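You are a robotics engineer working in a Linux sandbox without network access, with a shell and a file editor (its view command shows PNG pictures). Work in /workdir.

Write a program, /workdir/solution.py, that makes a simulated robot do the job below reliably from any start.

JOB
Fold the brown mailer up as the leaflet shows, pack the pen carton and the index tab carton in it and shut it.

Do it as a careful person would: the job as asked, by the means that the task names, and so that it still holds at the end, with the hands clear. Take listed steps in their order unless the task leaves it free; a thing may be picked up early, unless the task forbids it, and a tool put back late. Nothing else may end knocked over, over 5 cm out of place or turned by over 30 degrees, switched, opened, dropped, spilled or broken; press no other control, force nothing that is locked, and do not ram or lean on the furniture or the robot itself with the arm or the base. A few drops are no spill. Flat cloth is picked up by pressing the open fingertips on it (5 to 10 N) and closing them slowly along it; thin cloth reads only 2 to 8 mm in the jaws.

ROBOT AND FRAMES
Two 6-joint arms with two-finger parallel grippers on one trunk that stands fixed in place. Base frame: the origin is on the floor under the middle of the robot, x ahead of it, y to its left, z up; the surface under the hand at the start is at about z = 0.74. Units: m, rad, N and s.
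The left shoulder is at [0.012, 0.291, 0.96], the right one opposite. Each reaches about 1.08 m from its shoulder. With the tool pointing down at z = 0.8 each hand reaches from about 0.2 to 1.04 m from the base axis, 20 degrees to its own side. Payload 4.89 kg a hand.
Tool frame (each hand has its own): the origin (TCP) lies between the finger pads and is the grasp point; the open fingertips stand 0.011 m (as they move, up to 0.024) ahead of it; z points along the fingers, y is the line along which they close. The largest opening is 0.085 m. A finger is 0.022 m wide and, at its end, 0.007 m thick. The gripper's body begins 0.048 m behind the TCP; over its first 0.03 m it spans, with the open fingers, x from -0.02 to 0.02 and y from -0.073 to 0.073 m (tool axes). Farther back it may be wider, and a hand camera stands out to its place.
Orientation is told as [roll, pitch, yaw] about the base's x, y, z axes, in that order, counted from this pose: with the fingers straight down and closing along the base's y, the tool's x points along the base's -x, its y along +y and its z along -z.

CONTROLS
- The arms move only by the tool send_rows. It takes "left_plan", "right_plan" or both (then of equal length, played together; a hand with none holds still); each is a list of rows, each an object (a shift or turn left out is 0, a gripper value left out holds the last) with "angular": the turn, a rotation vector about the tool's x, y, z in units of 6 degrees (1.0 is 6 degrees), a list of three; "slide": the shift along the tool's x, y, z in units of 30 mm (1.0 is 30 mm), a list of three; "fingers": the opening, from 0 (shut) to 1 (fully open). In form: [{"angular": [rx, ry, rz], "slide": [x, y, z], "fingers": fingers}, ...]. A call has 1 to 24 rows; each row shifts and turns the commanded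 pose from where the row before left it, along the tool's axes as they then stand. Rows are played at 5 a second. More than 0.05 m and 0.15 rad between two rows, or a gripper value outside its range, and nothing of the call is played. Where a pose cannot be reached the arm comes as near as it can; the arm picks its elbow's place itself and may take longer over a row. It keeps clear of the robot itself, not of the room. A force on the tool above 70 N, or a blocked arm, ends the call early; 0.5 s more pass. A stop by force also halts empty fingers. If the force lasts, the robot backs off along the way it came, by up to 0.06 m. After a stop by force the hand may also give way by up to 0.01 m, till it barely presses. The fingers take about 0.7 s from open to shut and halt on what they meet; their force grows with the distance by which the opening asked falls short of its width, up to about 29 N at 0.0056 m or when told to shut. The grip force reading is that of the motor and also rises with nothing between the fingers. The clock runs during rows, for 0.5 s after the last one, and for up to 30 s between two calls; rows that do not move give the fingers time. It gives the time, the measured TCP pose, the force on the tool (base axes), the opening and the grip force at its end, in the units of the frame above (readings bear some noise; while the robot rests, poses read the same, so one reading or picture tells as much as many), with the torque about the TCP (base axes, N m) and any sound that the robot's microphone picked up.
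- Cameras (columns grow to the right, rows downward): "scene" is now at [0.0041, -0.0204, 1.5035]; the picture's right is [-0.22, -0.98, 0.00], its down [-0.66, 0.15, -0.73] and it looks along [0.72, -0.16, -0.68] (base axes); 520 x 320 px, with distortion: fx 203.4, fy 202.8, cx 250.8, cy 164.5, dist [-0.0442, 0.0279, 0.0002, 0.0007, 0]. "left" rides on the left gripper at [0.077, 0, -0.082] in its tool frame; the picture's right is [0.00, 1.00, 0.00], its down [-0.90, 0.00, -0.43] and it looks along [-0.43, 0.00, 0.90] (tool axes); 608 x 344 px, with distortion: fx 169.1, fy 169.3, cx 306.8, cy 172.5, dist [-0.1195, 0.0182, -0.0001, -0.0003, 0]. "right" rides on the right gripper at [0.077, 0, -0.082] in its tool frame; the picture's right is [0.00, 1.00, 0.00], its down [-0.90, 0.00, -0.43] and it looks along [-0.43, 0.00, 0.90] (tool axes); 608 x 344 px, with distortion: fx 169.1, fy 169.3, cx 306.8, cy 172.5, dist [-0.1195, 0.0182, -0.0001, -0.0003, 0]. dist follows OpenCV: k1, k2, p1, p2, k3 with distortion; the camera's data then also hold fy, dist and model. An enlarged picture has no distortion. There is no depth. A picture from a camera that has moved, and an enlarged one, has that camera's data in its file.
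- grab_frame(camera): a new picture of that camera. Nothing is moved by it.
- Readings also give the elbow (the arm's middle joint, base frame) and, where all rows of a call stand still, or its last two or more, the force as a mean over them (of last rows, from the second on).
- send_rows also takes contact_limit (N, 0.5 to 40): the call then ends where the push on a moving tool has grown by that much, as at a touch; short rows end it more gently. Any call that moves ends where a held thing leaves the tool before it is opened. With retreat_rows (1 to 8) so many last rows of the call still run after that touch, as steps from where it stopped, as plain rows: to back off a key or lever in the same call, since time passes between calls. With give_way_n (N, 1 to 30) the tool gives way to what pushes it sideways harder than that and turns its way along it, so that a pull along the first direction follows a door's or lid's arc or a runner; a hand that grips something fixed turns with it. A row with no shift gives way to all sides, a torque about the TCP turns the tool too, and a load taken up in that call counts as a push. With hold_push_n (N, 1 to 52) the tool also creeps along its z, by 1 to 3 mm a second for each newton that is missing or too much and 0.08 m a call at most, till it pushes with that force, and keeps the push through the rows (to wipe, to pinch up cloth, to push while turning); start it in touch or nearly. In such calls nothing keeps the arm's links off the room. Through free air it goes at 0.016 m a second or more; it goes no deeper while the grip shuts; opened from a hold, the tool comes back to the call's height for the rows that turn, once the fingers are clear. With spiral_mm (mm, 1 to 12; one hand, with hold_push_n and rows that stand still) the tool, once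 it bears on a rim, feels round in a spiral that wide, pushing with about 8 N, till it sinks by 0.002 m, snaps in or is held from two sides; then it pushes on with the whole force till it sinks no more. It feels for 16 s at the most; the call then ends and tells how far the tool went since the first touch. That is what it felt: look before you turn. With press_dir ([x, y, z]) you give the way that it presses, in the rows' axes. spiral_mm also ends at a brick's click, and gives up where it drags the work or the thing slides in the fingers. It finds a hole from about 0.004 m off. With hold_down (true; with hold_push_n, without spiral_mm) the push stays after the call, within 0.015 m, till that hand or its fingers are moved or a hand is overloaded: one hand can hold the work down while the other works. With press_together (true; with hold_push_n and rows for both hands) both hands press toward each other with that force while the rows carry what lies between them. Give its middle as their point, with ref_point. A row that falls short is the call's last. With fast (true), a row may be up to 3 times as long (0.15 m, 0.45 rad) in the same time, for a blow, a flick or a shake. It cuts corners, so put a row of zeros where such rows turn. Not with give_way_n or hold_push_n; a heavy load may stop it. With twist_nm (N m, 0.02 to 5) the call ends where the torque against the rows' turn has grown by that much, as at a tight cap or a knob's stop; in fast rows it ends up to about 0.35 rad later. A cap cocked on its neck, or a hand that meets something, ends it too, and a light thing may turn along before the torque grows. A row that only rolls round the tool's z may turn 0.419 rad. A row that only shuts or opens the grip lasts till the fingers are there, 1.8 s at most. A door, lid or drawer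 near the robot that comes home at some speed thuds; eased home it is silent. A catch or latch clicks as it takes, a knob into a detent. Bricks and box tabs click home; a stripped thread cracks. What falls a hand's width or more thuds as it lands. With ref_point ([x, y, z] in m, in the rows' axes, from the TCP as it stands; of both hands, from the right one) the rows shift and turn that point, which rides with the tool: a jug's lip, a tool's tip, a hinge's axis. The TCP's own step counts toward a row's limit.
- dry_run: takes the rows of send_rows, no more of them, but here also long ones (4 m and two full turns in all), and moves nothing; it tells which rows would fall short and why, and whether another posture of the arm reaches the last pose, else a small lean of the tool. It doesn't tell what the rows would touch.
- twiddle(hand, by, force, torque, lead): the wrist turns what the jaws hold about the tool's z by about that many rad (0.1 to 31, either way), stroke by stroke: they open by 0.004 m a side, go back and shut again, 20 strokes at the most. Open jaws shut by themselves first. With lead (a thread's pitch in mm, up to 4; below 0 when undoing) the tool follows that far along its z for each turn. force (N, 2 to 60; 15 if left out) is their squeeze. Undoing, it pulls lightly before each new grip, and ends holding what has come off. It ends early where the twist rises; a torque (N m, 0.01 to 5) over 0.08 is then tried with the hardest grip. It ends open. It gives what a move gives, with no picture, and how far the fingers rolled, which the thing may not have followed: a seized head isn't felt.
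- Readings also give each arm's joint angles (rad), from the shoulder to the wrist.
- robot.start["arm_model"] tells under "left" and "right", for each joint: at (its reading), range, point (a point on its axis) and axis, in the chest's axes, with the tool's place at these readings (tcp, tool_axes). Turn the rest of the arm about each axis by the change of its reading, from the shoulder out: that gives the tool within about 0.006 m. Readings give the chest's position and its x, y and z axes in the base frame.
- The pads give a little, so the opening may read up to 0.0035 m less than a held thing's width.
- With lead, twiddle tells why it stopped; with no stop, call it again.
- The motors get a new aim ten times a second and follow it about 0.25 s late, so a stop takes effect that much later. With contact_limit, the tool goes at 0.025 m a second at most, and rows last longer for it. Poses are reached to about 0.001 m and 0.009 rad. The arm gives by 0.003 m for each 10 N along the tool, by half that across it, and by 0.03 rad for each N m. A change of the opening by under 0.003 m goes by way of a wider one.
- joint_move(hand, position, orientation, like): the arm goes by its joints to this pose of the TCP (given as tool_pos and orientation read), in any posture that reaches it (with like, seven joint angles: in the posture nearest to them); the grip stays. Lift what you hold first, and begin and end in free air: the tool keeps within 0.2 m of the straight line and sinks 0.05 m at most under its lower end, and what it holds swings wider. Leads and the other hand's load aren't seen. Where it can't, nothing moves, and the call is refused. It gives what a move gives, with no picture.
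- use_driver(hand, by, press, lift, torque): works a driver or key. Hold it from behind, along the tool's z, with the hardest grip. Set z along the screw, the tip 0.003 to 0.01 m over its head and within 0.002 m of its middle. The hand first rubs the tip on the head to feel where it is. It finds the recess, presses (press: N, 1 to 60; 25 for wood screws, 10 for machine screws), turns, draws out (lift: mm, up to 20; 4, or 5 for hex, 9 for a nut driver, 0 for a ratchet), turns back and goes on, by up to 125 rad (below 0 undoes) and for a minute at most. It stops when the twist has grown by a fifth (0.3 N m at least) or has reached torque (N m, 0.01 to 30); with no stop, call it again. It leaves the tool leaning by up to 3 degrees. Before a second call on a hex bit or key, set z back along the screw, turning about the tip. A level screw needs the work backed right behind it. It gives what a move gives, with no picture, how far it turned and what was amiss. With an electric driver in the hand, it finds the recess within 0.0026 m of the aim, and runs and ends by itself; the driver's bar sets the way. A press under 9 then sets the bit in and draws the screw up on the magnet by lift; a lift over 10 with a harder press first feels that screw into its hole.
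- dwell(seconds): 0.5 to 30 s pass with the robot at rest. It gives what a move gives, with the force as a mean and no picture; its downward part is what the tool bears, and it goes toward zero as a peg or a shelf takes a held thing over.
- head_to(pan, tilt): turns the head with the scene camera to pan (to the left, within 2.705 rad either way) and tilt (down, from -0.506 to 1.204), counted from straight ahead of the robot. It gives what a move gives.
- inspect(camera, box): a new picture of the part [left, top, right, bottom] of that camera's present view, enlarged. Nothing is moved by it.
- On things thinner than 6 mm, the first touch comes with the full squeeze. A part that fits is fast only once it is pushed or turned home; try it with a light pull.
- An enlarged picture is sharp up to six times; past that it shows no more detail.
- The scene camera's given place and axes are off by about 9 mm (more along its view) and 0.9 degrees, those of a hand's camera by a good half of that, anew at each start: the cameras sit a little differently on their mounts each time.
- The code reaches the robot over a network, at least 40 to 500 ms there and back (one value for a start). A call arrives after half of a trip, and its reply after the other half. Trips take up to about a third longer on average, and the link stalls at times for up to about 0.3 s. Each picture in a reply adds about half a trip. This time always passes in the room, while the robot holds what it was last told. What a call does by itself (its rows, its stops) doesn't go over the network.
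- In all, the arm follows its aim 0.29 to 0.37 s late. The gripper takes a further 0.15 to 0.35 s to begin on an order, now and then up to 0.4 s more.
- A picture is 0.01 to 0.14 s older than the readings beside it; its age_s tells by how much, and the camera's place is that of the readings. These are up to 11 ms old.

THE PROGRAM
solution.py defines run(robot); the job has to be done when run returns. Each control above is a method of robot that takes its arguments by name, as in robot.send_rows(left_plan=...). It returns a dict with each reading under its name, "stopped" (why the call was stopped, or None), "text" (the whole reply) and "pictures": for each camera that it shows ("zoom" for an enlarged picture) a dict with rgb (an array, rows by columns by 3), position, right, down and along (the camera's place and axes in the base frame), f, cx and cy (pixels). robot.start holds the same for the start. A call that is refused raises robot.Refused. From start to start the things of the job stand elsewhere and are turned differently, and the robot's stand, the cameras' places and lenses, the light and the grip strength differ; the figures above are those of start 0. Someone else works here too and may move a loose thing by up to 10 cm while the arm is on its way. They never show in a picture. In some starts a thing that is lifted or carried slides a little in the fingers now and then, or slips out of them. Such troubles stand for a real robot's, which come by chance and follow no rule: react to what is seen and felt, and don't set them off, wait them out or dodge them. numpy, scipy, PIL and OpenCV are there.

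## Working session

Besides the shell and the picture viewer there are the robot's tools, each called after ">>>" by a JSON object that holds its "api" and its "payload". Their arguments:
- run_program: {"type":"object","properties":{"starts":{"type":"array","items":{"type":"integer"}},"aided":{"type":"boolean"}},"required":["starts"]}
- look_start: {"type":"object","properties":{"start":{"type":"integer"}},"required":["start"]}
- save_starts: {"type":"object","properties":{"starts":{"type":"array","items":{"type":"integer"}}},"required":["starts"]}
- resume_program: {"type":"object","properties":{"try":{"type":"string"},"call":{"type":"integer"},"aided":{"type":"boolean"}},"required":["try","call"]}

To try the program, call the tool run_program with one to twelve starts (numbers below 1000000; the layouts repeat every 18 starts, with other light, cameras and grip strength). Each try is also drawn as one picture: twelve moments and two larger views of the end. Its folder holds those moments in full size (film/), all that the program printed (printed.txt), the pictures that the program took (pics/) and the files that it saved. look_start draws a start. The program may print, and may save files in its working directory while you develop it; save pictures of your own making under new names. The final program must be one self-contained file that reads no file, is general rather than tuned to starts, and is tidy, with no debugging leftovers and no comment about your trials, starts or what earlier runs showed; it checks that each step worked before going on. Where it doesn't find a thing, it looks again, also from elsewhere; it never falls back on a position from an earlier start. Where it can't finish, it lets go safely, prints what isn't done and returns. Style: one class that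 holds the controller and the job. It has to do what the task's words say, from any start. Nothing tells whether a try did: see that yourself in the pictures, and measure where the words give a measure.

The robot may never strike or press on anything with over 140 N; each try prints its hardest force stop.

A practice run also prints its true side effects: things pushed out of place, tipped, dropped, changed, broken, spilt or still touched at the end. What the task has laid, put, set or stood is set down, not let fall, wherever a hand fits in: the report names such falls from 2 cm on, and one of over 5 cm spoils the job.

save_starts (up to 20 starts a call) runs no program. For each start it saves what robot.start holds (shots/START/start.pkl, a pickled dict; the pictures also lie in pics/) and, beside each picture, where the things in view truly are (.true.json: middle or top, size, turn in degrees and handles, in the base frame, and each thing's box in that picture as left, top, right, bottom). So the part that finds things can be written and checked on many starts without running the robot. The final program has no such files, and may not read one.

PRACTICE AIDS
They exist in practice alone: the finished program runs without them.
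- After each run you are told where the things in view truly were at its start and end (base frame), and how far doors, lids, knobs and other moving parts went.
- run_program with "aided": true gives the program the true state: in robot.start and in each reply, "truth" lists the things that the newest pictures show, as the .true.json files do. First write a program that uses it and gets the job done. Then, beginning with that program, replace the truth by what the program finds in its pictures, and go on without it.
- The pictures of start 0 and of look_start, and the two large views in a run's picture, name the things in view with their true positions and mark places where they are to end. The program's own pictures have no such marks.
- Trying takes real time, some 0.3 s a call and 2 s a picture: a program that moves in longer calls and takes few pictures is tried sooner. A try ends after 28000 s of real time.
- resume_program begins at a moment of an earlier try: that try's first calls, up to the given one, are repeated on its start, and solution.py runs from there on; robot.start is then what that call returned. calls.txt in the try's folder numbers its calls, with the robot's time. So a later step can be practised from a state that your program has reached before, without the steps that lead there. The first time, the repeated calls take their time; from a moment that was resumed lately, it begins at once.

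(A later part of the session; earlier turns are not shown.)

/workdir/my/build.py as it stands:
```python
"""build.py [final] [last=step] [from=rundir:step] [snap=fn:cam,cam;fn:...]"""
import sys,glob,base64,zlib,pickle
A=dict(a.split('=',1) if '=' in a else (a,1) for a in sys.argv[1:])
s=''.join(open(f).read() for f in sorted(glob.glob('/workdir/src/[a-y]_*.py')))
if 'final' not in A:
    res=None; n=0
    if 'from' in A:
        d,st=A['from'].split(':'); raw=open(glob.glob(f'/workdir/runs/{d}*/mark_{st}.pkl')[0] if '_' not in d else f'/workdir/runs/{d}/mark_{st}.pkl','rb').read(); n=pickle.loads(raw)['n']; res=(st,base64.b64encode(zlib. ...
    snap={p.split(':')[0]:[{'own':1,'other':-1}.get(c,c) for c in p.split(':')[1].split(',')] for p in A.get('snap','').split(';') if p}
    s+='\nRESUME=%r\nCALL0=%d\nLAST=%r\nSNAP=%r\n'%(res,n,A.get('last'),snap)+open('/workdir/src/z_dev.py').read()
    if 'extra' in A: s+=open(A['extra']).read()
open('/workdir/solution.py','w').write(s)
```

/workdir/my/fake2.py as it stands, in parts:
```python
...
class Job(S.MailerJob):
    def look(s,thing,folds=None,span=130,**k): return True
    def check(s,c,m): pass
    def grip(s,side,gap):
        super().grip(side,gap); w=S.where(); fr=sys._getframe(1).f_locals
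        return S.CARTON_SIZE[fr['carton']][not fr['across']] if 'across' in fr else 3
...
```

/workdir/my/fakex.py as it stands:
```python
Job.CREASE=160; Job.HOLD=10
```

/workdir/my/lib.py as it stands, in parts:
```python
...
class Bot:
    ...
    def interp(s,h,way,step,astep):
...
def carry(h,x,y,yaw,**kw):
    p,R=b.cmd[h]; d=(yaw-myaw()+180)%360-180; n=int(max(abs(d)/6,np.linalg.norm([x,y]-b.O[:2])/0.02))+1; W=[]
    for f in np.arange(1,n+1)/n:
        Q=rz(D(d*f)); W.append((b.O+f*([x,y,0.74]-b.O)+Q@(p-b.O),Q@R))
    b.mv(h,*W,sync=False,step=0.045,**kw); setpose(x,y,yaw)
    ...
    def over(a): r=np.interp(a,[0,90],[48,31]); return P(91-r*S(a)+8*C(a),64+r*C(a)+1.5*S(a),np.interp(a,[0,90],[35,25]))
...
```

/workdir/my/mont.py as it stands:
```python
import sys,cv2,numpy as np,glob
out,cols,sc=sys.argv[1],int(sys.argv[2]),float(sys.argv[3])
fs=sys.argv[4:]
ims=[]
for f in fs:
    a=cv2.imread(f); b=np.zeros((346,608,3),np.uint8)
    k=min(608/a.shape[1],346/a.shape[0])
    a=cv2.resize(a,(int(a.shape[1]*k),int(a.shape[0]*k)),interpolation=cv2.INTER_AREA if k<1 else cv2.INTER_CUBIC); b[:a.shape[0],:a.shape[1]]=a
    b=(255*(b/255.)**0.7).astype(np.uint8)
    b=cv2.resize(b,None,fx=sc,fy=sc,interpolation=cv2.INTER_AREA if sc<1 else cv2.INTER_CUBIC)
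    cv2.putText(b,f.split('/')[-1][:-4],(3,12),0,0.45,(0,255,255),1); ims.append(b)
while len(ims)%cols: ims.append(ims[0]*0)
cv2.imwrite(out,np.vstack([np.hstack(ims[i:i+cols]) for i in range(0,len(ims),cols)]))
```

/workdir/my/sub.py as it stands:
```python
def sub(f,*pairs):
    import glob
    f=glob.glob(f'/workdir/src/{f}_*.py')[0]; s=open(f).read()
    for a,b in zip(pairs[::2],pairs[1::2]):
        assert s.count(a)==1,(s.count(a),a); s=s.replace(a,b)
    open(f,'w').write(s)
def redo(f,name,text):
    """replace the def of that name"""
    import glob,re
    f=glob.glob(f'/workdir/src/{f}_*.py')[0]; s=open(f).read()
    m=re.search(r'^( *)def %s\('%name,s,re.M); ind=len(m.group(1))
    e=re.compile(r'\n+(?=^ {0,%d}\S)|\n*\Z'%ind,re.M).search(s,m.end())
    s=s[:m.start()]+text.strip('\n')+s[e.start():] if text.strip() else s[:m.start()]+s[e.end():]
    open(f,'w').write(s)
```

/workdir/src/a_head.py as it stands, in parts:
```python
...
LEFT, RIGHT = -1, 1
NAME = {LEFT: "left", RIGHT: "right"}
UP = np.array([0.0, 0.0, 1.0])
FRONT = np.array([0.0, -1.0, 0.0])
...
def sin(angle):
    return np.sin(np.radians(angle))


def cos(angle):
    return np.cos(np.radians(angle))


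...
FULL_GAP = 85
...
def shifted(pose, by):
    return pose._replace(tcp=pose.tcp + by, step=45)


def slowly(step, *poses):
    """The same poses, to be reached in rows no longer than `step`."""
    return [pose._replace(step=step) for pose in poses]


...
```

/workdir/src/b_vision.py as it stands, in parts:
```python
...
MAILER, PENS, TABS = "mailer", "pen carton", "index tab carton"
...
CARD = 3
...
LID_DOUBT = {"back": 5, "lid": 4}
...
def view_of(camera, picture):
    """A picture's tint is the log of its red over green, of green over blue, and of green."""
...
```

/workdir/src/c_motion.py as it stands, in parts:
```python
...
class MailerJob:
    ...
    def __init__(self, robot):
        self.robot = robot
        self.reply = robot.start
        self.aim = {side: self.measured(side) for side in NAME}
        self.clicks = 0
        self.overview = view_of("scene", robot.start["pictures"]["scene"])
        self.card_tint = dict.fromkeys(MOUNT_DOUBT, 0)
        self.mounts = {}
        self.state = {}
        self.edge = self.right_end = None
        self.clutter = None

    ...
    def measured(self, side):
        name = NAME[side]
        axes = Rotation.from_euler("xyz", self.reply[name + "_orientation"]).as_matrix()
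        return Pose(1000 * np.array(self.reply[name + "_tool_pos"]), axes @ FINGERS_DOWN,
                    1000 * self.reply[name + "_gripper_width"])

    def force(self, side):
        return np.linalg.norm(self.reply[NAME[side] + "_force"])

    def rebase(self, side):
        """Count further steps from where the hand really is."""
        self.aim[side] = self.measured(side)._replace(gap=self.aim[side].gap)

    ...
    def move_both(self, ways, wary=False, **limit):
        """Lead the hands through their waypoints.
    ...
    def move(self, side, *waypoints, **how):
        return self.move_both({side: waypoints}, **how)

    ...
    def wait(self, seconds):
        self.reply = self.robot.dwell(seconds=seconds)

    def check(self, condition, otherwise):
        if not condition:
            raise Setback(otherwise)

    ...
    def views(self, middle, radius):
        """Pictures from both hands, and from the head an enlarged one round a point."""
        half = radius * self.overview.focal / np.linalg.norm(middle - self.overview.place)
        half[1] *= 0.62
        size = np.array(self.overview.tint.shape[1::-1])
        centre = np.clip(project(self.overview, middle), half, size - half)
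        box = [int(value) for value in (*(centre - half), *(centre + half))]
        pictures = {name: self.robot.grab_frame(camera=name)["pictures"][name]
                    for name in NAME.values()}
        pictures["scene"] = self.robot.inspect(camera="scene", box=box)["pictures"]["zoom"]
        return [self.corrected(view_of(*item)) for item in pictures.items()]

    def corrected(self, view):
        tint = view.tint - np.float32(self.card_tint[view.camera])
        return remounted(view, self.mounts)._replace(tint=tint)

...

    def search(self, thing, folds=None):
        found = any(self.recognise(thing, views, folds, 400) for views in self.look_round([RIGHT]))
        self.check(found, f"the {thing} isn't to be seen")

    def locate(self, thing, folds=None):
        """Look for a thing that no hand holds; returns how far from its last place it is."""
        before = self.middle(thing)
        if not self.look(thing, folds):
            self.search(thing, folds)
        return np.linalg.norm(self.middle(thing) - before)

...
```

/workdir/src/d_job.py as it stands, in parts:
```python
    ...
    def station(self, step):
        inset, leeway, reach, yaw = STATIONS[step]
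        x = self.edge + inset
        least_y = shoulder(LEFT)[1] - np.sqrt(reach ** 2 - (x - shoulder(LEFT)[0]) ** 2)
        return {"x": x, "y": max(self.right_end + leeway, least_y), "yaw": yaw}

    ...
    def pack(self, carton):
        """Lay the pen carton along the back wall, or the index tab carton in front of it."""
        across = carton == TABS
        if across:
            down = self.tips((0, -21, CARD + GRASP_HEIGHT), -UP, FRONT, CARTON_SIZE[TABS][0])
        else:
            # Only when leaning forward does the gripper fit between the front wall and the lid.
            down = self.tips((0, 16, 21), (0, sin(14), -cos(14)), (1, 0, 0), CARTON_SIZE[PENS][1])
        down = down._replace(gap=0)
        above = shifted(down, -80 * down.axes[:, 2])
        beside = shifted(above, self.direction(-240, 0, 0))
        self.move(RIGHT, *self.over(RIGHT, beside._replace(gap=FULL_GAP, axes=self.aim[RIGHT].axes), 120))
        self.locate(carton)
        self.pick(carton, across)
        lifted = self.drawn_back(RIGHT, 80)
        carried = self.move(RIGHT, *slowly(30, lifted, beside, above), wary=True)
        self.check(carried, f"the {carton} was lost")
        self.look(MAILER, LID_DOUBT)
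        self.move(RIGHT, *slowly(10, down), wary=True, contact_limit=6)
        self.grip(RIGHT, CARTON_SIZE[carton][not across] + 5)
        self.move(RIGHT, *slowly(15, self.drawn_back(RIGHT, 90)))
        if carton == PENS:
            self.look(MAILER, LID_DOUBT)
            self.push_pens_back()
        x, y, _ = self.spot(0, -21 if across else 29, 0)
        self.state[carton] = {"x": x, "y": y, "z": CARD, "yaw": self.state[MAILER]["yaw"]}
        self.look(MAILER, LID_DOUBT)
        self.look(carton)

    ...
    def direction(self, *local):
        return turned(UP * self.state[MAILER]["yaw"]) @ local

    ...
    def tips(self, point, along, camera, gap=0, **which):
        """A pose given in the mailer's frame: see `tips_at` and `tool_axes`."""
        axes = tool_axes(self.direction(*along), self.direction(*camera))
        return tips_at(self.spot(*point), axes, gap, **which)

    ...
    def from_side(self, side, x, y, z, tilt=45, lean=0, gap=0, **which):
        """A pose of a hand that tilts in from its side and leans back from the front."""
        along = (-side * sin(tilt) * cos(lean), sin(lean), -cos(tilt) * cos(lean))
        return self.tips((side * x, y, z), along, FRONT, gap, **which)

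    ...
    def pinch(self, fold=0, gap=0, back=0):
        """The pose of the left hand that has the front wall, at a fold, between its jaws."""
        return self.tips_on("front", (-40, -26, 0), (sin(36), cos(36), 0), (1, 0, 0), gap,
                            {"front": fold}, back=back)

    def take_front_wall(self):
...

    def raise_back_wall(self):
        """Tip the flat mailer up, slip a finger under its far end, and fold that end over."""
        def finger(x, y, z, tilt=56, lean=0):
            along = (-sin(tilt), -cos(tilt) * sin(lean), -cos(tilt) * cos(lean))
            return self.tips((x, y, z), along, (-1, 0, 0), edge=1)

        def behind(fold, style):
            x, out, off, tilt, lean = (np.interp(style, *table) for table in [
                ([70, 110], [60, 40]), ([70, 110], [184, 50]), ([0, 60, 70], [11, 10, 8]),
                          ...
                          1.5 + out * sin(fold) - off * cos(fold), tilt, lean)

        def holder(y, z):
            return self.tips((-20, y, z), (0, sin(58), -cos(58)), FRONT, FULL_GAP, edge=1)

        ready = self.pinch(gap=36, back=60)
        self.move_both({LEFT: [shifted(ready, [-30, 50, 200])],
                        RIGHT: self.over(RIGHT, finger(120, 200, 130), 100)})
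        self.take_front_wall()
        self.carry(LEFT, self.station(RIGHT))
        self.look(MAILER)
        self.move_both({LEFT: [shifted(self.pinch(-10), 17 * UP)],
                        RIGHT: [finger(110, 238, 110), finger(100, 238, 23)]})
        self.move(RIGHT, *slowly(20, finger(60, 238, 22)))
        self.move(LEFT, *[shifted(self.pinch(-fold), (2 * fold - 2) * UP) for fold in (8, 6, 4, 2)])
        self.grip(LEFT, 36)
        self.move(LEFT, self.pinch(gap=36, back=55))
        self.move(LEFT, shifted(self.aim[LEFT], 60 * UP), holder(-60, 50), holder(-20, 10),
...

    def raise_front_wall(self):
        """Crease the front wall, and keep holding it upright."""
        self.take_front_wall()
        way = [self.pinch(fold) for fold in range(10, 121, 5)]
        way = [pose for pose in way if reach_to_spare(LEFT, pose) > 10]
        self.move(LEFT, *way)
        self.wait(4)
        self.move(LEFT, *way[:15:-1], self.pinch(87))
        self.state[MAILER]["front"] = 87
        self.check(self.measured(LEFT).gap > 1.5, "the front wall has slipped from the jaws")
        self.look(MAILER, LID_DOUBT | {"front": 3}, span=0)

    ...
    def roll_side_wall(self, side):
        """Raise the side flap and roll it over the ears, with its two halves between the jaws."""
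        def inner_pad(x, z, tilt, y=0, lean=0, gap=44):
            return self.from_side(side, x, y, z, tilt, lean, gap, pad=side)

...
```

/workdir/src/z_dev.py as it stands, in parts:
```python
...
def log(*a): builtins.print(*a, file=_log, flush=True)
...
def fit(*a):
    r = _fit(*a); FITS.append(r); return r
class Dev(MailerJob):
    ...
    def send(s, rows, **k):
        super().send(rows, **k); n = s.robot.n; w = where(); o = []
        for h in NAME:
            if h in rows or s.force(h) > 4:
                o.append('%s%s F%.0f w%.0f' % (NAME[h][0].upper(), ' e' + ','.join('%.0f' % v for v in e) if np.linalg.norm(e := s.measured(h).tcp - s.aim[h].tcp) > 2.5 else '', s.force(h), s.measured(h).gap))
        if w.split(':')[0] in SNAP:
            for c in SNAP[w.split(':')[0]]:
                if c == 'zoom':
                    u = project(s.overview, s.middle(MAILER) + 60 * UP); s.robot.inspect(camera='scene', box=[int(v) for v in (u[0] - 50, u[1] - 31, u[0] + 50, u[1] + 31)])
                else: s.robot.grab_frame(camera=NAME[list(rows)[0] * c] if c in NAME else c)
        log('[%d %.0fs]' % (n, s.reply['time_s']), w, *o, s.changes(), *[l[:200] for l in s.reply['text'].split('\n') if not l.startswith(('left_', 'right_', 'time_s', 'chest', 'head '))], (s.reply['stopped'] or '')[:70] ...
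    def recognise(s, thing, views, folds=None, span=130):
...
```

```bash
cd /workdir; PYTHONPATH=my python - <<'E'
from sub import *
redo('d','raise_back_wall','''
    def lid_finger(self, x, y, z, tilt=56, lean=0, roll=0.2):
        along = (-sin(tilt), -cos(tilt) * sin(lean), -cos(tilt) * cos(lean))
        return self.tips((x, y, z), along, (-1, roll, 0), edge=1)

    def behind_back_wall(self, folds, style=None):
        """The right finger lifts the tuck flap first, then slides down behind the back wall."""
        poses = []
        for fold in folds:
            x, out, off, *posture = (np.interp(style or fold, *table) for table in [
                ([70, 110], [60, 40]), ([10, 50, 70, 110], [194, 184, 184, 50]),
                ([0, 60, 70], [11, 10, 8]), ([50, 80, 110], [56, 30, 20]),
                ([50, 80, 110, 135], [0, 30, 15, 0]), ([20, 50], [0.2, 0])])
            poses.append(self.lid_finger(x, 54 + out * cos(fold) + off * sin(fold),
                                         1.5 + out * sin(fold) - off * cos(fold), *posture))
        return slowly(25, *poses)

    def slip_finger_under_lid(self):
        """Tip the flat mailer up by its front wall, so that the right finger gets under it."""
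        self.move_both({LEFT: [shifted(self.pinch(gap=36, back=60), [-30, 50, 200])],
                        RIGHT: self.over(RIGHT, self.lid_finger(120, 200, 130), 100)})
        self.take_front_wall()
        self.carry(LEFT, self.station(RIGHT))
        self.look(MAILER)
        self.move_both({LEFT: [shifted(self.pinch(-9), 15 * UP)],
                        RIGHT: [self.lid_finger(105, 248, 100), self.lid_finger(100, 248, 24)]})
        self.move(RIGHT, *slowly(20, self.lid_finger(60, 248, 23)))
        self.move(LEFT, *[shifted(self.pinch(-fold), (2 * fold - 2) * UP) for fold in (6, 4, 2)])
        self.grip(LEFT, 36)
        self.move(LEFT, self.pinch(gap=36, back=55))

    def raise_back_wall(self):
        def holder(y, z):
            return self.tips((-20, y, z), (0, sin(58), -cos(58)), FRONT, FULL_GAP, edge=1)

        self.slip_finger_under_lid()
        self.move(LEFT, shifted(self.aim[LEFT], 60 * UP), holder(-60, 50), holder(-20, 10),
                  *slowly(4, holder(-20, -5)))
        self.check(self.force(LEFT) > 6, "the left hand doesn't bear on the base")
        self.move(RIGHT, *self.behind_back_wall(range(12, 133, 6)))
        self.leave_back_wall((120, 105, 90, 75))
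        self.move(LEFT, holder(-20, 15), holder(-150, 50), shifted(self.pinch(gap=36, back=60), 60 * UP))
        self.state[MAILER] |= {"back": 68, "lid": 0}
        self.locate(MAILER, {"back": 12, "lid": 5})
        self.check(not self.looks_rather({"back": 0, "lid": 0}), "the back wall doesn't stand")
        self.crease_back_wall()

    def leave_back_wall(self, folds):
        way = self.behind_back_wall(folds, 110)
        self.move(RIGHT, *way, shifted(way[-1], self.direction(0, 45, 5)),
                  shifted(way[-1], self.direction(140, 60, 40)), self.from_side(RIGHT, 190, 90, 70))

    def crease_back_wall(self):
        """Card springs back by some 65 degrees, so the wall is pressed far past the upright."""
        self.take_front_wall()
        way = self.behind_back_wall(range(65, 110, 10), 110) + self.behind_back_wall(np.linspace(110, self.CREASE, 10))
        self.move(RIGHT, shifted(way[0], self.direction(140, 50, 40)),
                  shifted(way[0], self.direction(0, 45, 5)), *way)
        self.wait(self.HOLD)
        self.move(RIGHT, *self.behind_back_wall((145, 135, 125)))
        self.leave_back_wall((115, 105, 95))
        self.state[MAILER]["back"] = 88
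        self.look(MAILER, {"back": 12, "lid": 5}, span=0)
''')
sub('d','''        self.take_front_wall()
        way = [self.pinch(fold)''','''        way = [self.pinch(fold)''',
'''down = self.tips((0, -21, CARD''','''down = self.tips((0, -23, CARD''')
sub('c','''        pictures["scene"] = self.robot.inspect(camera="scene", box=box)["pictures"]["zoom"]
        return [self.corrected(view_of(*item)) for item in pictures.items()]
''','''        self.reply = self.robot.inspect(camera="scene", box=box)
        pictures["scene"] = self.reply["pictures"]["zoom"]
        for side in NAME:
            if self.force(side) < 3:
                self.rebase(side)
        self.last_views = [self.corrected(view_of(*item)) for item in pictures.items()]
        return self.last_views
''','''        self.mounts = {}
        self.state''','''        self.mounts = {}
        self.last_views = []
        self.state''','''    def search(self''','''    def looks_rather(self, folds):
        """Whether the last views suit the mailer better with these folds than as it is thought to be."""
        other, expected = (len(fit(MAILER, self.state[MAILER] | change, self.last_views,
                                   dict.fromkeys(folds, 4)).matched) for change in (folds, {}))
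        return other > expected + 3

    def search(self''')
sub('z',"('left_', 'right_',","('left', 'right',")
E
cat > my/x.py <<'E'

_sv = Dev.make_room
def make_room(s):
    y = s.state[MAILER]['yaw']
    s.CREASE, s.HOLD = (158, 10) if s.edge > 660 else (152, 10) if y > -45 else (158, 25) if y > -60 else (165, 10)
    log('VARIANT', s.CREASE, s.HOLD); log(s.reply.keys())
    _sv(s)
Dev.make_room = make_room
E
python my/build.py extra=my/x.py "snap=crease_back_wall:zoom;leave_back_wall:zoom"; python my/fake2.py 5 13; grep -n "grab_frame\|inspect" my/lib.py | cut -c1-200
```

```text
start 5
   raise_front_wall:1041 left slack 0.017 row 22/22
   raise_front_wall:1043 left slack 0.017 row 0/6
  edge 687.0 -695 t 364 parkp(162,-65,43)(133,-40,-17) push(125,-337,-97) dragm(32,-317,-97) dragi(209,-195,-83)
start 13
  edge 590.5 -600 t 355 dragm(159,-315,-38) push(65,-300,-97) dragm(26,-314,-97) dragi(207,19,-45)
82:        s.n+=1; return s.note(s.r.grab_frame(camera=c))['pictures'][c]
84:        s.n+=1; return s.note(s.r.inspect(camera=c,box=[int(b) for b in box]))['pictures']['zoom']
```

```bash
cd /workdir; PYTHONPATH=my python - <<'E'
from sub import *
sub('c','''self.reply = self.robot.inspect(''','''self.reply = self.reply | self.robot.inspect(''')
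E
sed -i "s/log(s.reply.keys())/log(s.robot.inspect(camera='scene', box=[0,0,100,60]).keys(), s.robot.grab_frame(camera='left').keys())/" my/x.py; python my/build.py extra=my/x.py "snap=crease_back_wall:zoom;crease_tuck:zoom,other;square_wing:own;shut_lid:zoom;crease_wing:own"; python -c "import ast;ast.parse(open('solution.py').read())"
```

```text
(no output)
```

>>> {"api": "run_program", "payload": {"starts": [5,11,12,13], "aided": true}}

```text
start 5: the program ran to its end; ended at 234 s after 125 calls; force stops 0; side effects: order box front is still touched; order box right side is still touched; order box right inner is still touched; order box does not stay where it was left; picture: runs/038_start5/film.png
truly, at the start (base frame, m): brown mailer middle [0.814, -0.382, 0.741], turned -82.0 degrees; pen carton middle [0.851, -0.066, 0.749], turned 43.0 degrees; brown mailer inside top [0.818, -0.382, 0.743], turned -82.0 degrees; index tab carton middle [1.039, -0.155, 0.749], turned -86.0 degrees; figure six block middle [0.78, 0.082, 0.765], turned -93.0 degrees; figure two block middle [0.77, 0.172, 0.765], turned -84.0 degrees; figure three block middle [0.89, 0.057, 0.765], turned -85.0 degrees; word block middle [0.77, 0.282, 0.765], turned -92.0 degrees; brown mailer left inner wall middle [0.787, -0.193, 0.741], turned to 0.0 degrees (shut 90.0, open 0.0); brown mailer right front ear middle [0.747, -0.506, 0.741], turned to -0.0 degrees (shut 90.0, open 0.0); brown mailer front wall middle [0.73, -0.394, 0.741], turned to 0.0 degrees (shut 90.0, open 0.0); brown mailer left wall top middle [0.792, -0.226, 0.741], turned to 0.0 degrees (shut 90.0, open 0.0); grooved post middle [1.0, 0.049, 0.798], turned -180.0 degrees; grooved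 post middle [1.0, 0.101, 0.798], turned -180.0 degrees; sign foot middle [0.9, 0.28, 0.771], turned -90.0 degrees; brown mailer left front ear middle [0.715, -0.281, 0.741], turned to -0.0 degrees (shut 90.0, open 0.0)
truly, at the end (base frame, m): brown mailer middle [0.714, -0.288, 0.742], turned -107.0 degrees; pen carton middle [0.821, -0.04, 0.749], turned -17.0 degrees; brown mailer inside top [0.718, -0.289, 0.744], turned -107.0 degrees; index tab carton middle [1.039, -0.155, 0.749], turned -86.0 degrees; brown mailer right inner wall middle [0.692, -0.363, 0.78], turned to 115.5 degrees (shut 90.0, open 0.0); brown mailer right outer wall middle [0.687, -0.377, 0.773], turned to 90.1 degrees (shut 90.0, open 0.0); brown mailer right wall top middle [0.688, -0.374, 0.806], turned to 45.7 degrees (shut 90.0, open 0.0); brown mailer right back ear middle [0.731, -0.386, 0.779], turned to 90.1 degrees (shut 90.0, open 0.0); brown mailer right front ear middle [0.657, -0.364, 0.773], turned to 89.6 degrees (shut 90.0, open 0.0); brown mailer front wall middle [0.661, -0.271, 0.773], turned to 86.2 degrees (shut 90.0, open 0.0); brown mailer left front ear middle [0.694, -0.163, 0.771], turned to 0.6 degrees (shut 90.0, open 0.0); brown mailer right lid wing middle [0.758, -0.396, 0.854], turned to 64.0 degrees (shut 90.0, open 0.0); brown mailer back wall middle [0.778, -0.307, 0.77], turned to 65.7 degrees (shut 90.0, open 0.0); brown mailer left outer wall middle [0.75, -0.169, 0.742], turned to 0.5 degrees (shut 90.0, open 0.0); brown mailer left wall top middle [0.76, -0.136, 0.742], turned to -0.0 degrees (shut 90.0, open 0.0); brown mailer lid middle [0.803, -0.314, 0.848], turned to 10.1 degrees (shut 90.0, open 0.0)
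truly, parts that move: brown mailer left inner wall turns from 90 (shut) to 0 (open) degrees: 0 at the start, 0 to 0 on the way, -0 at the end; brown mailer right front ear turns from 90 (shut) to 0 (open) degrees: -0 at the start, -0 to 157.2 on the way, 89.6 at the end; brown mailer front wall turns from 90 (shut) to 0 (open) degrees: 0 at the start, -3.3 to 110.1 on the way, 86.2 at the end; brown mailer left wall top turns from 90 (shut) to 0 (open) degrees: 0 at the start, 0 to 0 on the way, -0 at the end; brown mailer left front ear turns from 90 (shut) to 0 (open) degrees: -0 at the start, -0 to 0.7 on the way, 0.6 at the end; brown mailer back wall turns from 90 (shut) to 0 (open) degrees: -0 at the start, -0.5 to 147.4 on the way, 65.7 at the end; brown mailer left outer wall turns from 90 (shut) to 0 (open) degrees: -0 at the start, -0.1 to 1.1 on the way, 0.5 at the end; brown mailer left back ear turns from 90 (shut) to 0 (open) degrees: 0 at the start, -11.8 to 0 on the way, -11.8 at the end
Stopped: the right wall hasn't clicked home. Not done: folding the side walls, packing the cartons, folding the lid's flaps, shutting the lid.

start 11: the program ran to its end; ended at 242 s after 135 calls; force stops 0; side effects: order box lid is still touched; order box right dust is still touched; order box left dust is still touched; order box right side is still touched; order box right roll is still touched; order box right inner is still touched; picture: runs/038_start11/film.png
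truly, at the start (base frame, m): brown mailer middle [0.783, -0.419, 0.741], turned -51.0 degrees; pen carton middle [0.778, -0.088, 0.749], turned 3.0 degrees; brown mailer inside top [0.786, -0.416, 0.743], turned -51.0 degrees; index tab carton middle [0.933, -0.111, 0.749], turned 23.0 degrees; figure six block middle [0.68, 0.082, 0.765], turned -93.0 degrees; figure two block middle [0.67, 0.172, 0.765], turned -84.0 degrees; figure three block middle [0.79, 0.057, 0.765], turned -85.0 degrees; brown mailer left front ear middle [0.647, -0.382, 0.741], turned to -0.0 degrees (shut 90.0, open 0.0); word block middle [0.67, 0.282, 0.765], turned -92.0 degrees; grooved post middle [0.9, 0.049, 0.798], turned -180.0 degrees; brown mailer left inner wall middle [0.663, -0.27, 0.741], turned to 0.0 degrees (shut 90.0, open 0.0); brown mailer front wall middle [0.718, -0.472, 0.741], turned to 0.0 degrees (shut 90.0, open 0.0); brown mailer left wall top middle [0.684, -0.296, 0.741], turned to 0.0 degrees (shut 90.0, open 0.0)
truly, at the end (base frame, m): brown mailer middle [0.62, -0.366, 0.744], turned -71.0 degrees; pen carton middle [0.778, -0.088, 0.749], turned 3.0 degrees; index tab carton middle [0.933, -0.111, 0.749], turned 23.0 degrees; brown mailer right inner wall middle [0.647, -0.449, 0.774], turned to 100.4 degrees (shut 90.0, open 0.0); brown mailer right outer wall middle [0.649, -0.455, 0.772], turned to 90.4 degrees (shut 90.0, open 0.0); brown mailer left inner wall middle [0.592, -0.285, 0.779], turned to 111.5 degrees (shut 90.0, open 0.0); brown mailer left outer wall middle [0.59, -0.279, 0.777], turned to 89.9 degrees (shut 90.0, open 0.0); brown mailer right back ear middle [0.679, -0.442, 0.772], turned to 90.0 degrees (shut 90.0, open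 0.0); brown mailer left wall top middle [0.591, -0.282, 0.808], turned to 68.4 degrees (shut 90.0, open 0.0); brown mailer right wall top middle [0.648, -0.452, 0.803], turned to 79.9 degrees (shut 90.0, open 0.0); brown mailer right front ear middle [0.618, -0.462, 0.772], turned to 90.0 degrees (shut 90.0, open 0.0); brown mailer left front ear middle [0.561, -0.292, 0.776], turned to 89.5 degrees (shut 90.0, open 0.0); brown mailer left lid wing middle [0.61, -0.262, 0.848], turned to -1.3 degrees (shut 90.0, open 0.0); brown mailer right lid wing middle [0.677, -0.46, 0.843], turned to -0.7 degrees (shut 90.0, open 0.0); brown mailer back wall middle [0.673, -0.349, 0.774], turned to 86.4 degrees (shut 90.0, open 0.0); brown mailer lid middle [0.643, -0.361, 0.845], turned to 43.3 degrees (shut 90.0, open 0.0)
truly, parts that move: brown mailer left front ear turns from 90 (shut) to 0 (open) degrees: -0 at the start, -0 to 156.8 on the way, 89.5 at the end; brown mailer left inner wall turns from 90 (shut) to 0 (open) degrees: 0 at the start, 0 to 111.5 on the way, 111.5 at the end; brown mailer front wall turns from 90 (shut) to 0 (open) degrees: 0 at the start, -3.3 to 119.6 on the way, 86.9 at the end; brown mailer left wall top turns from 90 (shut) to 0 (open) degrees: 0 at the start, 0 to 89.1 on the way, 68.4 at the end; brown mailer back wall turns from 90 (shut) to 0 (open) degrees: -0 at the start, -0.6 to 148.1 on the way, 86.4 at the end; brown mailer left back ear turns from 90 (shut) to 0 (open) degrees: 0 at the start, -13.2 to 146.7 on the way, 89.5 at the end; brown mailer lid turns from 90 (shut) to 0 (open) degrees: -0 at the start, -0.1 to 43.3 on the way, 43.3 at the end; brown mailer left lid wing turns from 90 (shut) to 0 (open) degrees: 0 at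 the start, -1.3 to 0.1 on the way, -1.3 at the end
Stopped: the left wall hasn't clicked home. Not done: folding the side walls, packing the cartons, folding the lid's flaps, shutting the lid.

start 12: the program ran to its end; ended at 220 s after 120 calls; force stops 0; side effects: order box front is still touched; order box right side is still touched; order box right inner is still touched; picture: runs/038_start12/film.png
truly, at the start (base frame, m): brown mailer middle [0.738, -0.421, 0.741], turned -85.0 degrees; pen carton middle [0.918, -0.195, 0.749], turned 3.0 degrees; brown mailer inside top [0.741, -0.421, 0.743], turned -85.0 degrees; index tab carton middle [0.843, -0.098, 0.749], turned -174.0 degrees; figure six block middle [0.68, 0.132, 0.765], turned -93.0 degrees; figure three block middle [0.79, 0.107, 0.765], turned -85.0 degrees; brown mailer front wall middle [0.654, -0.428, 0.741], turned to 0.0 degrees (shut 90.0, open 0.0); brown mailer right front ear middle [0.664, -0.541, 0.741], turned to -0.0 degrees (shut 90.0, open 0.0); figure two block middle [0.67, 0.222, 0.765], turned -84.0 degrees; brown mailer left front ear middle [0.645, -0.315, 0.741], turned to -0.0 degrees (shut 90.0, open 0.0); brown mailer left inner wall middle [0.721, -0.231, 0.741], turned to 0.0 degrees (shut 90.0, open 0.0); grooved post middle [0.9, 0.099, 0.798], turned -180.0 degrees; grooved post middle [0.9, 0.151, 0.798], turned -180.0 degrees; brown mailer left wall top middle [0.724, -0.264, 0.741], turned to 0.0 degrees (shut 90.0, open 0.0); brown mailer right outer wall middle [0.748, -0.545, 0.741], turned to -0.0 degrees (shut 90.0, open 0.0); post holder middle [0.9, 0.125, 0.755], turned -90.0 degrees
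truly, at the end (base frame, m): brown mailer middle [0.619, -0.363, 0.743], turned -105.0 degrees; brown mailer inside top [0.622, -0.364, 0.744], turned -105.0 degrees; index tab carton middle [0.843, -0.098, 0.749], turned -174.0 degrees; brown mailer right inner wall middle [0.598, -0.442, 0.779], turned to 118.5 degrees (shut 90.0, open 0.0); brown mailer right outer wall middle [0.595, -0.453, 0.773], turned to 90.3 degrees (shut 90.0, open 0.0); brown mailer right wall top middle [0.597, -0.451, 0.806], turned to 49.2 degrees (shut 90.0, open 0.0); brown mailer right front ear middle [0.564, -0.442, 0.775], turned to 89.8 degrees (shut 90.0, open 0.0); brown mailer right back ear middle [0.641, -0.462, 0.779], turned to 90.2 degrees (shut 90.0, open 0.0); brown mailer front wall middle [0.564, -0.349, 0.774], turned to 84.5 degrees (shut 90.0, open 0.0); brown mailer left front ear middle [0.594, -0.239, 0.773], turned to 2.0 degrees (shut 90.0, open 0.0); brown mailer right lid wing middle [0.663, -0.473, 0.85], turned to 53.4 degrees (shut 90.0, open 0.0); brown mailer left outer wall middle [0.65, -0.243, 0.743], turned to 0.1 degrees (shut 90.0, open 0.0); brown mailer back wall middle [0.685, -0.381, 0.769], turned to 63.5 degrees (shut 90.0, open 0.0); brown mailer left wall top middle [0.659, -0.211, 0.743], turned to 0.1 degrees (shut 90.0, open 0.0); brown mailer lid middle [0.704, -0.386, 0.848], turned to 20.5 degrees (shut 90.0, open 0.0); brown mailer left back ear middle [0.713, -0.27, 0.767], turned to 0.1 degrees (shut 90.0, open 0.0)
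truly, parts that move: brown mailer front wall turns from 90 (shut) to 0 (open) degrees: 0 at the start, -3.2 to 123.5 on the way, 84.5 at the end; brown mailer right front ear turns from 90 (shut) to 0 (open) degrees: -0 at the start, -1.4 to 155.9 on the way, 89.8 at the end; brown mailer left front ear turns from 90 (shut) to 0 (open) degrees: -0 at the start, -0 to 2 on the way, 2 at the end; brown mailer left inner wall turns from 90 (shut) to 0 (open) degrees: 0 at the start, 0 to 0 on the way, -0 at the end; brown mailer left wall top turns from 90 (shut) to 0 (open) degrees: 0 at the start, 0 to 0.1 on the way, 0.1 at the end; brown mailer right outer wall turns from 90 (shut) to 0 (open) degrees: -0 at the start, -0 to 90.3 on the way, 90.3 at the end; brown mailer left back ear turns from 90 (shut) to 0 (open) degrees: 0 at the start, 0 to 0.1 on the way, 0.1 at the end; brown mailer back wall turns from 90 (shut) to 0 (open) degrees: -0 at the start, -0.3 to 132 on the way, 63.5 at the end
Stopped: the right wall hasn't clicked home. Not done: folding the side walls, packing the cartons, folding the lid's flaps, shutting the lid.

start 13: the program ran to its end; ended at 189 s after 112 calls; force stops 0; side effects: order box front is still touched; order box right inner is still touched; picture: runs/038_start13/film.png
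truly, at the start (base frame, m): brown mailer middle [0.749, -0.268, 0.741], turned -38.0 degrees; pen carton middle [0.692, 0.023, 0.749], turned -109.0 degrees; brown mailer inside top [0.751, -0.265, 0.743], turned -38.0 degrees; index tab carton middle [0.867, 0.056, 0.749], turned -45.0 degrees; figure six block middle [0.68, 0.182, 0.765], turned -93.0 degrees; figure two block middle [0.67, 0.272, 0.765], turned -84.0 degrees; brown mailer left front ear middle [0.608, -0.265, 0.741], turned to -0.0 degrees (shut 90.0, open 0.0); brown mailer front wall middle [0.697, -0.335, 0.741], turned to 0.0 degrees (shut 90.0, open 0.0); figure three block middle [0.79, 0.157, 0.765], turned -85.0 degrees; word block middle [0.67, 0.382, 0.765], turned -92.0 degrees; brown mailer left outer wall middle [0.65, -0.193, 0.741], turned to -0.0 degrees (shut 90.0, open 0.0); brown mailer left wall top middle [0.624, -0.172, 0.741], turned to 0.0 degrees (shut 90.0, open 0.0); brown mailer left inner wall middle [0.597, -0.152, 0.741], turned to 0.0 degrees (shut 90.0, open 0.0); brown mailer left back ear middle [0.709, -0.133, 0.741], turned to 0.0 degrees (shut 90.0, open 0.0); brown mailer right front ear middle [0.788, -0.404, 0.741], turned to -0.0 degrees (shut 90.0, open 0.0); grooved post middle [0.9, 0.149, 0.798], turned -180.0 degrees
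truly, at the end (base frame, m): brown mailer middle [0.616, -0.315, 0.744], turned -106.0 degrees; pen carton middle [0.692, 0.023, 0.749], turned -109.0 degrees; brown mailer inside top [0.62, -0.317, 0.746], turned -106.0 degrees; brown mailer right outer wall middle [0.589, -0.408, 0.772], turned to 87.0 degrees (shut 90.0, open 0.0); brown mailer right inner wall middle [0.596, -0.383, 0.793], turned to 98.0 degrees (shut 90.0, open 0.0); brown mailer right wall top middle [0.589, -0.409, 0.805], turned to 28.7 degrees (shut 90.0, open 0.0); brown mailer right back ear middle [0.639, -0.418, 0.779], turned to 87.4 degrees (shut 90.0, open 0.0); brown mailer right front ear middle [0.56, -0.394, 0.772], turned to 89.1 degrees (shut 90.0, open 0.0); brown mailer front wall middle [0.562, -0.301, 0.774], turned to 87.1 degrees (shut 90.0, open 0.0); brown mailer left front ear middle [0.594, -0.192, 0.777], turned to 0.7 degrees (shut 90.0, open 0.0); brown mailer left outer wall middle [0.65, -0.196, 0.749], turned to 0.2 degrees (shut 90.0, open 0.0); brown mailer back wall middle [0.684, -0.336, 0.77], turned to 56.1 degrees (shut 90.0, open 0.0); brown mailer right lid wing middle [0.689, -0.444, 0.844], turned to 39.3 degrees (shut 90.0, open 0.0); brown mailer left wall top middle [0.66, -0.164, 0.75], turned to -0.0 degrees (shut 90.0, open 0.0); brown mailer left back ear middle [0.714, -0.227, 0.773], turned to 0.0 degrees (shut 90.0, open 0.0); brown mailer lid middle [0.728, -0.351, 0.839], turned to -0.6 degrees (shut 90.0, open 0.0)
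truly, parts that move: brown mailer left front ear turns from 90 (shut) to 0 (open) degrees: -0 at the start, -0 to 0.8 on the way, 0.7 at the end; brown mailer front wall turns from 90 (shut) to 0 (open) degrees: 0 at the start, -3.3 to 119.6 on the way, 87.1 at the end; brown mailer left outer wall turns from 90 (shut) to 0 (open) degrees: -0 at the start, -0 to 0.8 on the way, 0.2 at the end; brown mailer left wall top turns from 90 (shut) to 0 (open) degrees: 0 at the start, 0 to 0 on the way, -0 at the end; brown mailer left inner wall turns from 90 (shut) to 0 (open) degrees: 0 at the start, 0 to 0 on the way, -0 at the end; brown mailer left back ear turns from 90 (shut) to 0 (open) degrees: 0 at the start, 0 to 0 on the way, 0 at the end; brown mailer right front ear turns from 90 (shut) to 0 (open) degrees: -0 at the start, -1.4 to 152.2 on the way, 89.1 at the end; brown mailer right outer wall turns from 90 (shut) to 0 (open) degrees: -0 at the start, -0 to 89.7 on the way, 87 at the end
Stopped: the right wall hasn't clicked home. Not done: folding the side walls, packing the cartons, folding the lid's flaps, shutting the lid.
```

```bash
cd /workdir; grep -o "dict_keys.\{60\}" runs/038_start11/log.txt; my/L 038_start13 "slip_finger_under_lid:98[5-9]" "MARK fold_sides" | grep -v take_front; echo; my/L 038_start11 "leave_back_wall" | grep -v "take_front\|let_go\|^ *File\|^\^"
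```

```text
dict_keys(['stopped', 'text', '5.09 times; it has an f, cx and cy of 

[57 83s] leave_back_wall:1022 L e0,1,7 F13 w86 R e0,-2,2 F1 w0 bw=62 l=16 
[58 87s] raise_back_wall:1014 L F0 w37 
 SEE[61] raise_back_wall:1016 mai ok 452/563 (616,-363,-105) err -0.4 0.7 0.1 back=62(62) lid=16(16) | 
[70 100s] crease_back_wall:1029 R F2 w0 fw=4 bw=109 
[72 102s] crease_back_wall:1029 L e-3,1,-0 F8 w3 R e6,-2,8 F21 w0 fw=1 bw=142 rbe=-8 
[75 129s] crease_back_wall:1032 R F2 w0 bw=124 rbe=-13 
[77 135s] leave_back_wall:1022 R F1 w0 bw=90 
 SEE[80] crease_back_wall:1035 mai ok 436/741 (613,-363,-106) err -0.8 1.6 -0.3 back=88(90) lid=19(17) | 
MARK raise_front_wall call 80 real 244
[81 141s] raise_front_wall:1041 L F2 w3 fw=119 bw=76 lbe=-13 
[83 148s] raise_front_wall:1043 L F1 w3 fw=87 
 SEE[86] raise_front_wall:1046 mai ok 232/487 (614,-361,-106) err 0.8 2.6 0.5 tilt1 back=78(77) lid=16(16) front=86(87) | 
MARK fold_sides call 86 real 273
[87 152s] fold_ear:1061 R F2 w0 bw=80 rbe=151 rlw=2 
[89 156s] fold_ear:1064 R F1 w0 rbe=85 
[90 160s] fold_ear:1061 R F1 w0 rfe=155 
[92 165s] fold_ear:1064 R F0 w0 rfe=87 
 SEE[95] fold_side:1115 mai ok 372/560 (613,-362,-107) err 0.4 1.2 -0.0 tilt1 back=79(79) lid=15(16) | 
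[96 169s] roll_side_wall:1088 R F0 w0 row=8 rwt=4 riw=4 
[97 173s] roll_side_wall:1089 R F1 w44 rbe=88 row=84 rfe=89 
[98 176s] roll_side_wall:1090 R F3 w45 rbe=90 row=90 rwt=53 riw=38 
[99 180s] roll_side_wall:1091 R F2 w45 l=14 rwt=72 riw=82 
[100 182s] press_side_wall_home:1101 R F3 w10 rwt=67 riw=112 stopped in row 5 (right hand): the held thing left the tool; the commanded pose is now th
[101 183s] press_side_wall_home:1101 L F4 w3 R F4 w10 bw=81 
[102 185s] press_side_wall_home:1102 R e-0,-0,3 F7 w10 
[103 186s] press_side_wall_home:1103 L F4 w3 R e-0,-0,3 F10 w9 riw=114 
[104 189s] press_side_wall_home:1105 R e-1,-0,19 F44 w9 rwt=69 riw=111 
[105 190s] press_side_wall_home:1105 L F4 w3 R e-1,-0,22 F51 w10 rwt=72 riw=108 
[106 191s] press_side_wall_home:1105 R e-1,-0,25 F60 w10 rwt=80 riw=101 heard: click, click 
[107 193s] press_side_wall_home:1109 L F4 w3 R F4 w10 
[110 199s] carry:951 R F5 w9 
 SEE[113] fold_sides:1130 mai ok 354/479 (619,-366,-72) err 0.3 -0.1 -0.1 back=83(83) lid=14(14) front=85(87) | 
[114 204s] fold_ear:1061 L F2 w0 lbe=147 
[116 208s] fold_ear:1064 L F0 w0 lbe=82 
[117 212s] fold_ear:1061 L F1 w0 lfe=157 
[119 217s] fold_ear:1064 L F0 w0 lfe=88 
 SEE[122] fold_side:1115 mai ok 325/485 (620,-365,-72) err -0.4 1.4 0.2 tilt1 back=83(83) lid=15(14) | 
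[123 221s] roll_side_wall:1088 L F0 w0 liw=4 lwt=4 low=8 
[124 226s] roll_side_wall:1089 L F1 w43 lbe=88 low=82 
[125 228s] roll_side_wall:1090 L F2 w44 lfe=89 liw=11 lwt=76 low=89 
[126 231s] roll_side_wall:1091 L e1,1,3 F7 w44 liw=72 lwt=89 
[127 234s] press_side_wall_home:1101 L e2,-1,6 F11 w11 liw=108 lwt=70 rlw=-0 
[128 235s] press_side_wall_home:1102 L e1,-1,12 F20 w11 R F5 w10 
[129 236s] press_side_wall_home:1103 L e1,-1,12 F20 w11 R F7 w10 
[130 239s] press_side_wall_home:1105 L e1,-1,27 F51 w11 R F8 w10 
[131 240s] press_side_wall_home:1105 L e2,-1,31 F56 w12 R F8 w10 
[132 242s] press_side_wall_home:1109 L e1,-1,4 F7 w11 liw=111 
 raise Setback(otherwise)
<run_path>.Setback: the left wall hasn't clicked home


END real 454
```

```bash
cd /workdir; python my/mont.py my/a.png 2 1.1 $(ls runs/038_start11/pics/*.png | tail -3) runs/038_start11/film/$(ls runs/038_start11/film | grep png | tail -2 | head -1); grep -o "dict_keys.*" runs/038_start11/log.txt | cut -c1-900
```

```text
dict_keys(['stopped', 'text', '5.09 times; it has an f, cx and cy of its own', 'truth', 'pictures']) dict_keys(['stopped', 'text', 'taken', 'truth', 'pictures'])
```

View /workdir/my/a.png

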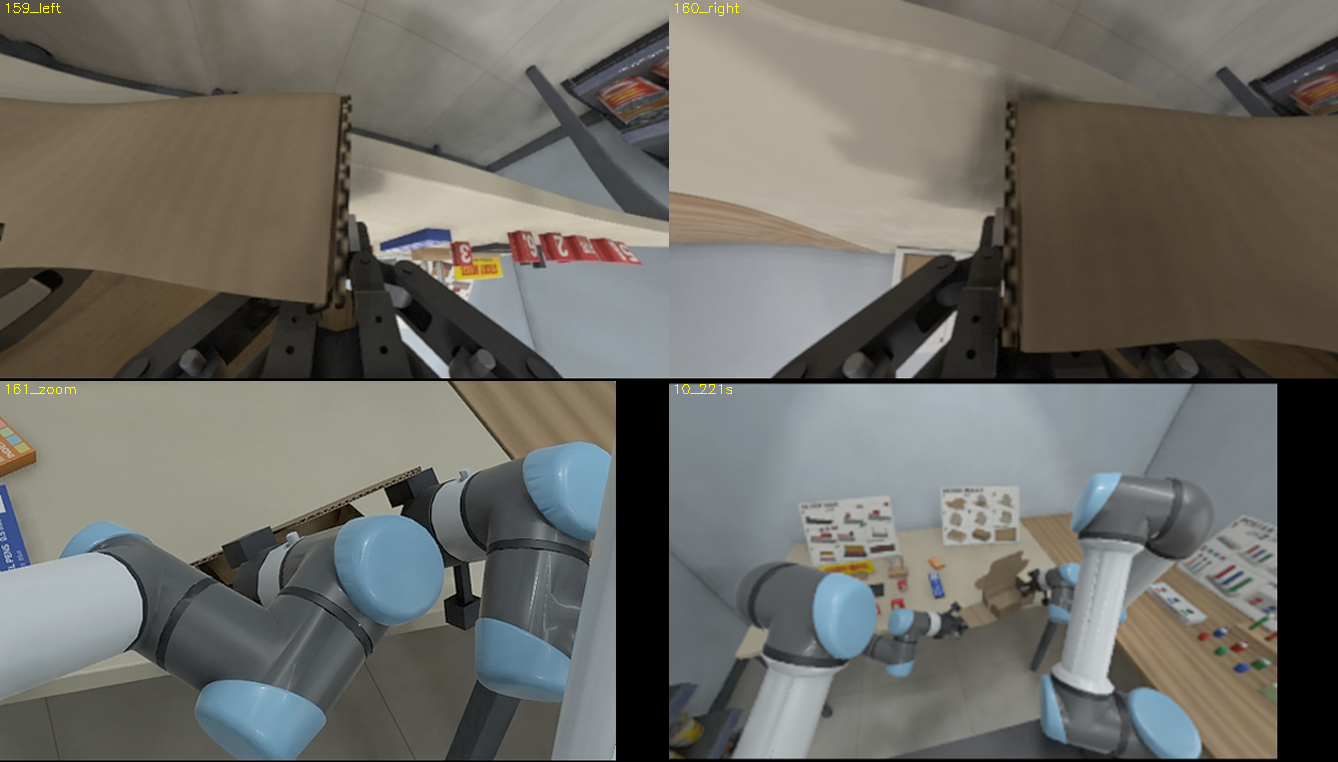

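```bash
cd /workdir; PYTHONPATH=my python - <<'E'
from sub import *
redo('d','leave_back_wall','')
redo('d','crease_back_wall','')
redo('d','raise_back_wall','''
    def raise_back_wall(self):
        """Card springs back by some 60 degrees, so the wall is pressed far past the upright."""
        def holder(y, z):
            return self.tips((-10, y, z), (0, sin(76), -cos(76)), FRONT, 44, edge=1)

        self.slip_finger_under_lid()
        self.move(LEFT, shifted(self.aim[LEFT], 50 * UP), holder(-100, 40), holder(-17, 12),
                  *slowly(4, holder(-17, -7)))
        self.check(self.force(LEFT) > 6, "the left hand doesn't bear on the base")
        self.move(RIGHT, *self.behind_back_wall(range(12, 133, 6)))
        self.move(RIGHT, *self.behind_back_wall(range(135, 157, 3)))
        self.wait(15)
        way = self.behind_back_wall((145, 135, 125)) + self.behind_back_wall((115, 105, 97), 110)
        self.move(RIGHT, *way, shifted(way[-1], self.direction(0, 45, 5)),
                  shifted(way[-1], self.direction(140, 60, 40)))
        self.move_both({LEFT: [holder(-17, 15), holder(-150, 45), shifted(self.pinch(gap=36, back=60), 45 * UP)],
                        RIGHT: [self.from_side(RIGHT, 190, 90, 70)]})
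        self.state[MAILER] |= {"back": 86, "lid": 0}
        self.locate(MAILER, {"back": 12, "lid": 5})
        self.check(not self.looks_rather({"back": 0, "lid": 0}), "the back wall doesn't stand")
''')
redo('d','raise_front_wall','''
    def raise_front_wall(self):
        """Crease the front wall, as far as the lid leaves room, and keep holding it upright."""
        self.take_front_wall()
        self.move(LEFT, *[self.pinch(fold) for fold in range(8, 105, 8)])
        self.wait(8)
        self.move(LEFT, self.pinch(96), self.pinch(89))
        self.state[MAILER]["front"] = 88
        self.check(self.measured(LEFT).gap > 1.5, "the front wall has slipped from the jaws")
        self.look(MAILER, LID_DOUBT | {"front": 3}, span=0)
''')
sub('d','([70, 110], [60, 40]),','([70, 110], [60, 30]),',
'def inner_pad(x, z, tilt, y=0, lean=0, gap=44)','def inner_pad(x, z, tilt, y=0, lean=10, gap=44)')
sub('c','''        self.reply = self.reply | self.robot.inspect(camera="scene", box=box)
        pictures["scene"] = self.reply["pictures"]["zoom"]
        for side in NAME:
            if self.force(side) < 3:
                self.rebase(side)
''','''        pictures["scene"] = self.robot.inspect(camera="scene", box=box)["pictures"]["zoom"]
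''','''        half = radius * self''','''        self.settle()
        half = radius * self''','''    def check(self''','''    def settle(self):
        """Let the arms come to rest, and take up the errors of those that bear on nothing."""
        self.wait(0.5)
        for side in NAME:
            if self.force(side) < 2.5:
                self.rebase(side)

    def check(self''')
E
python my/build.py "snap=crease_tuck:zoom,other;square_wing:own;shut_lid:zoom;crease_wing:own"; python my/fake2.py 5 13 1
```

```text
start 5
  edge 687.0 -695 t 358 parkp(162,-65,43)(133,-40,-17) push(125,-337,-97) dragm(32,-317,-97) dragi(209,-195,-83)
start 13
  edge 590.5 -600 t 348 dragm(159,-315,-38) push(65,-300,-97) dragm(26,-314,-97) dragi(207,19,-45)
start 1
  edge 589.5 -695 t 370 parki(68,-249,-41)(70,-60,-41) push(104,-352,-81) push(104,-361,-97) dragm(30,-387,-97) dragp(288,-157,-63)
```

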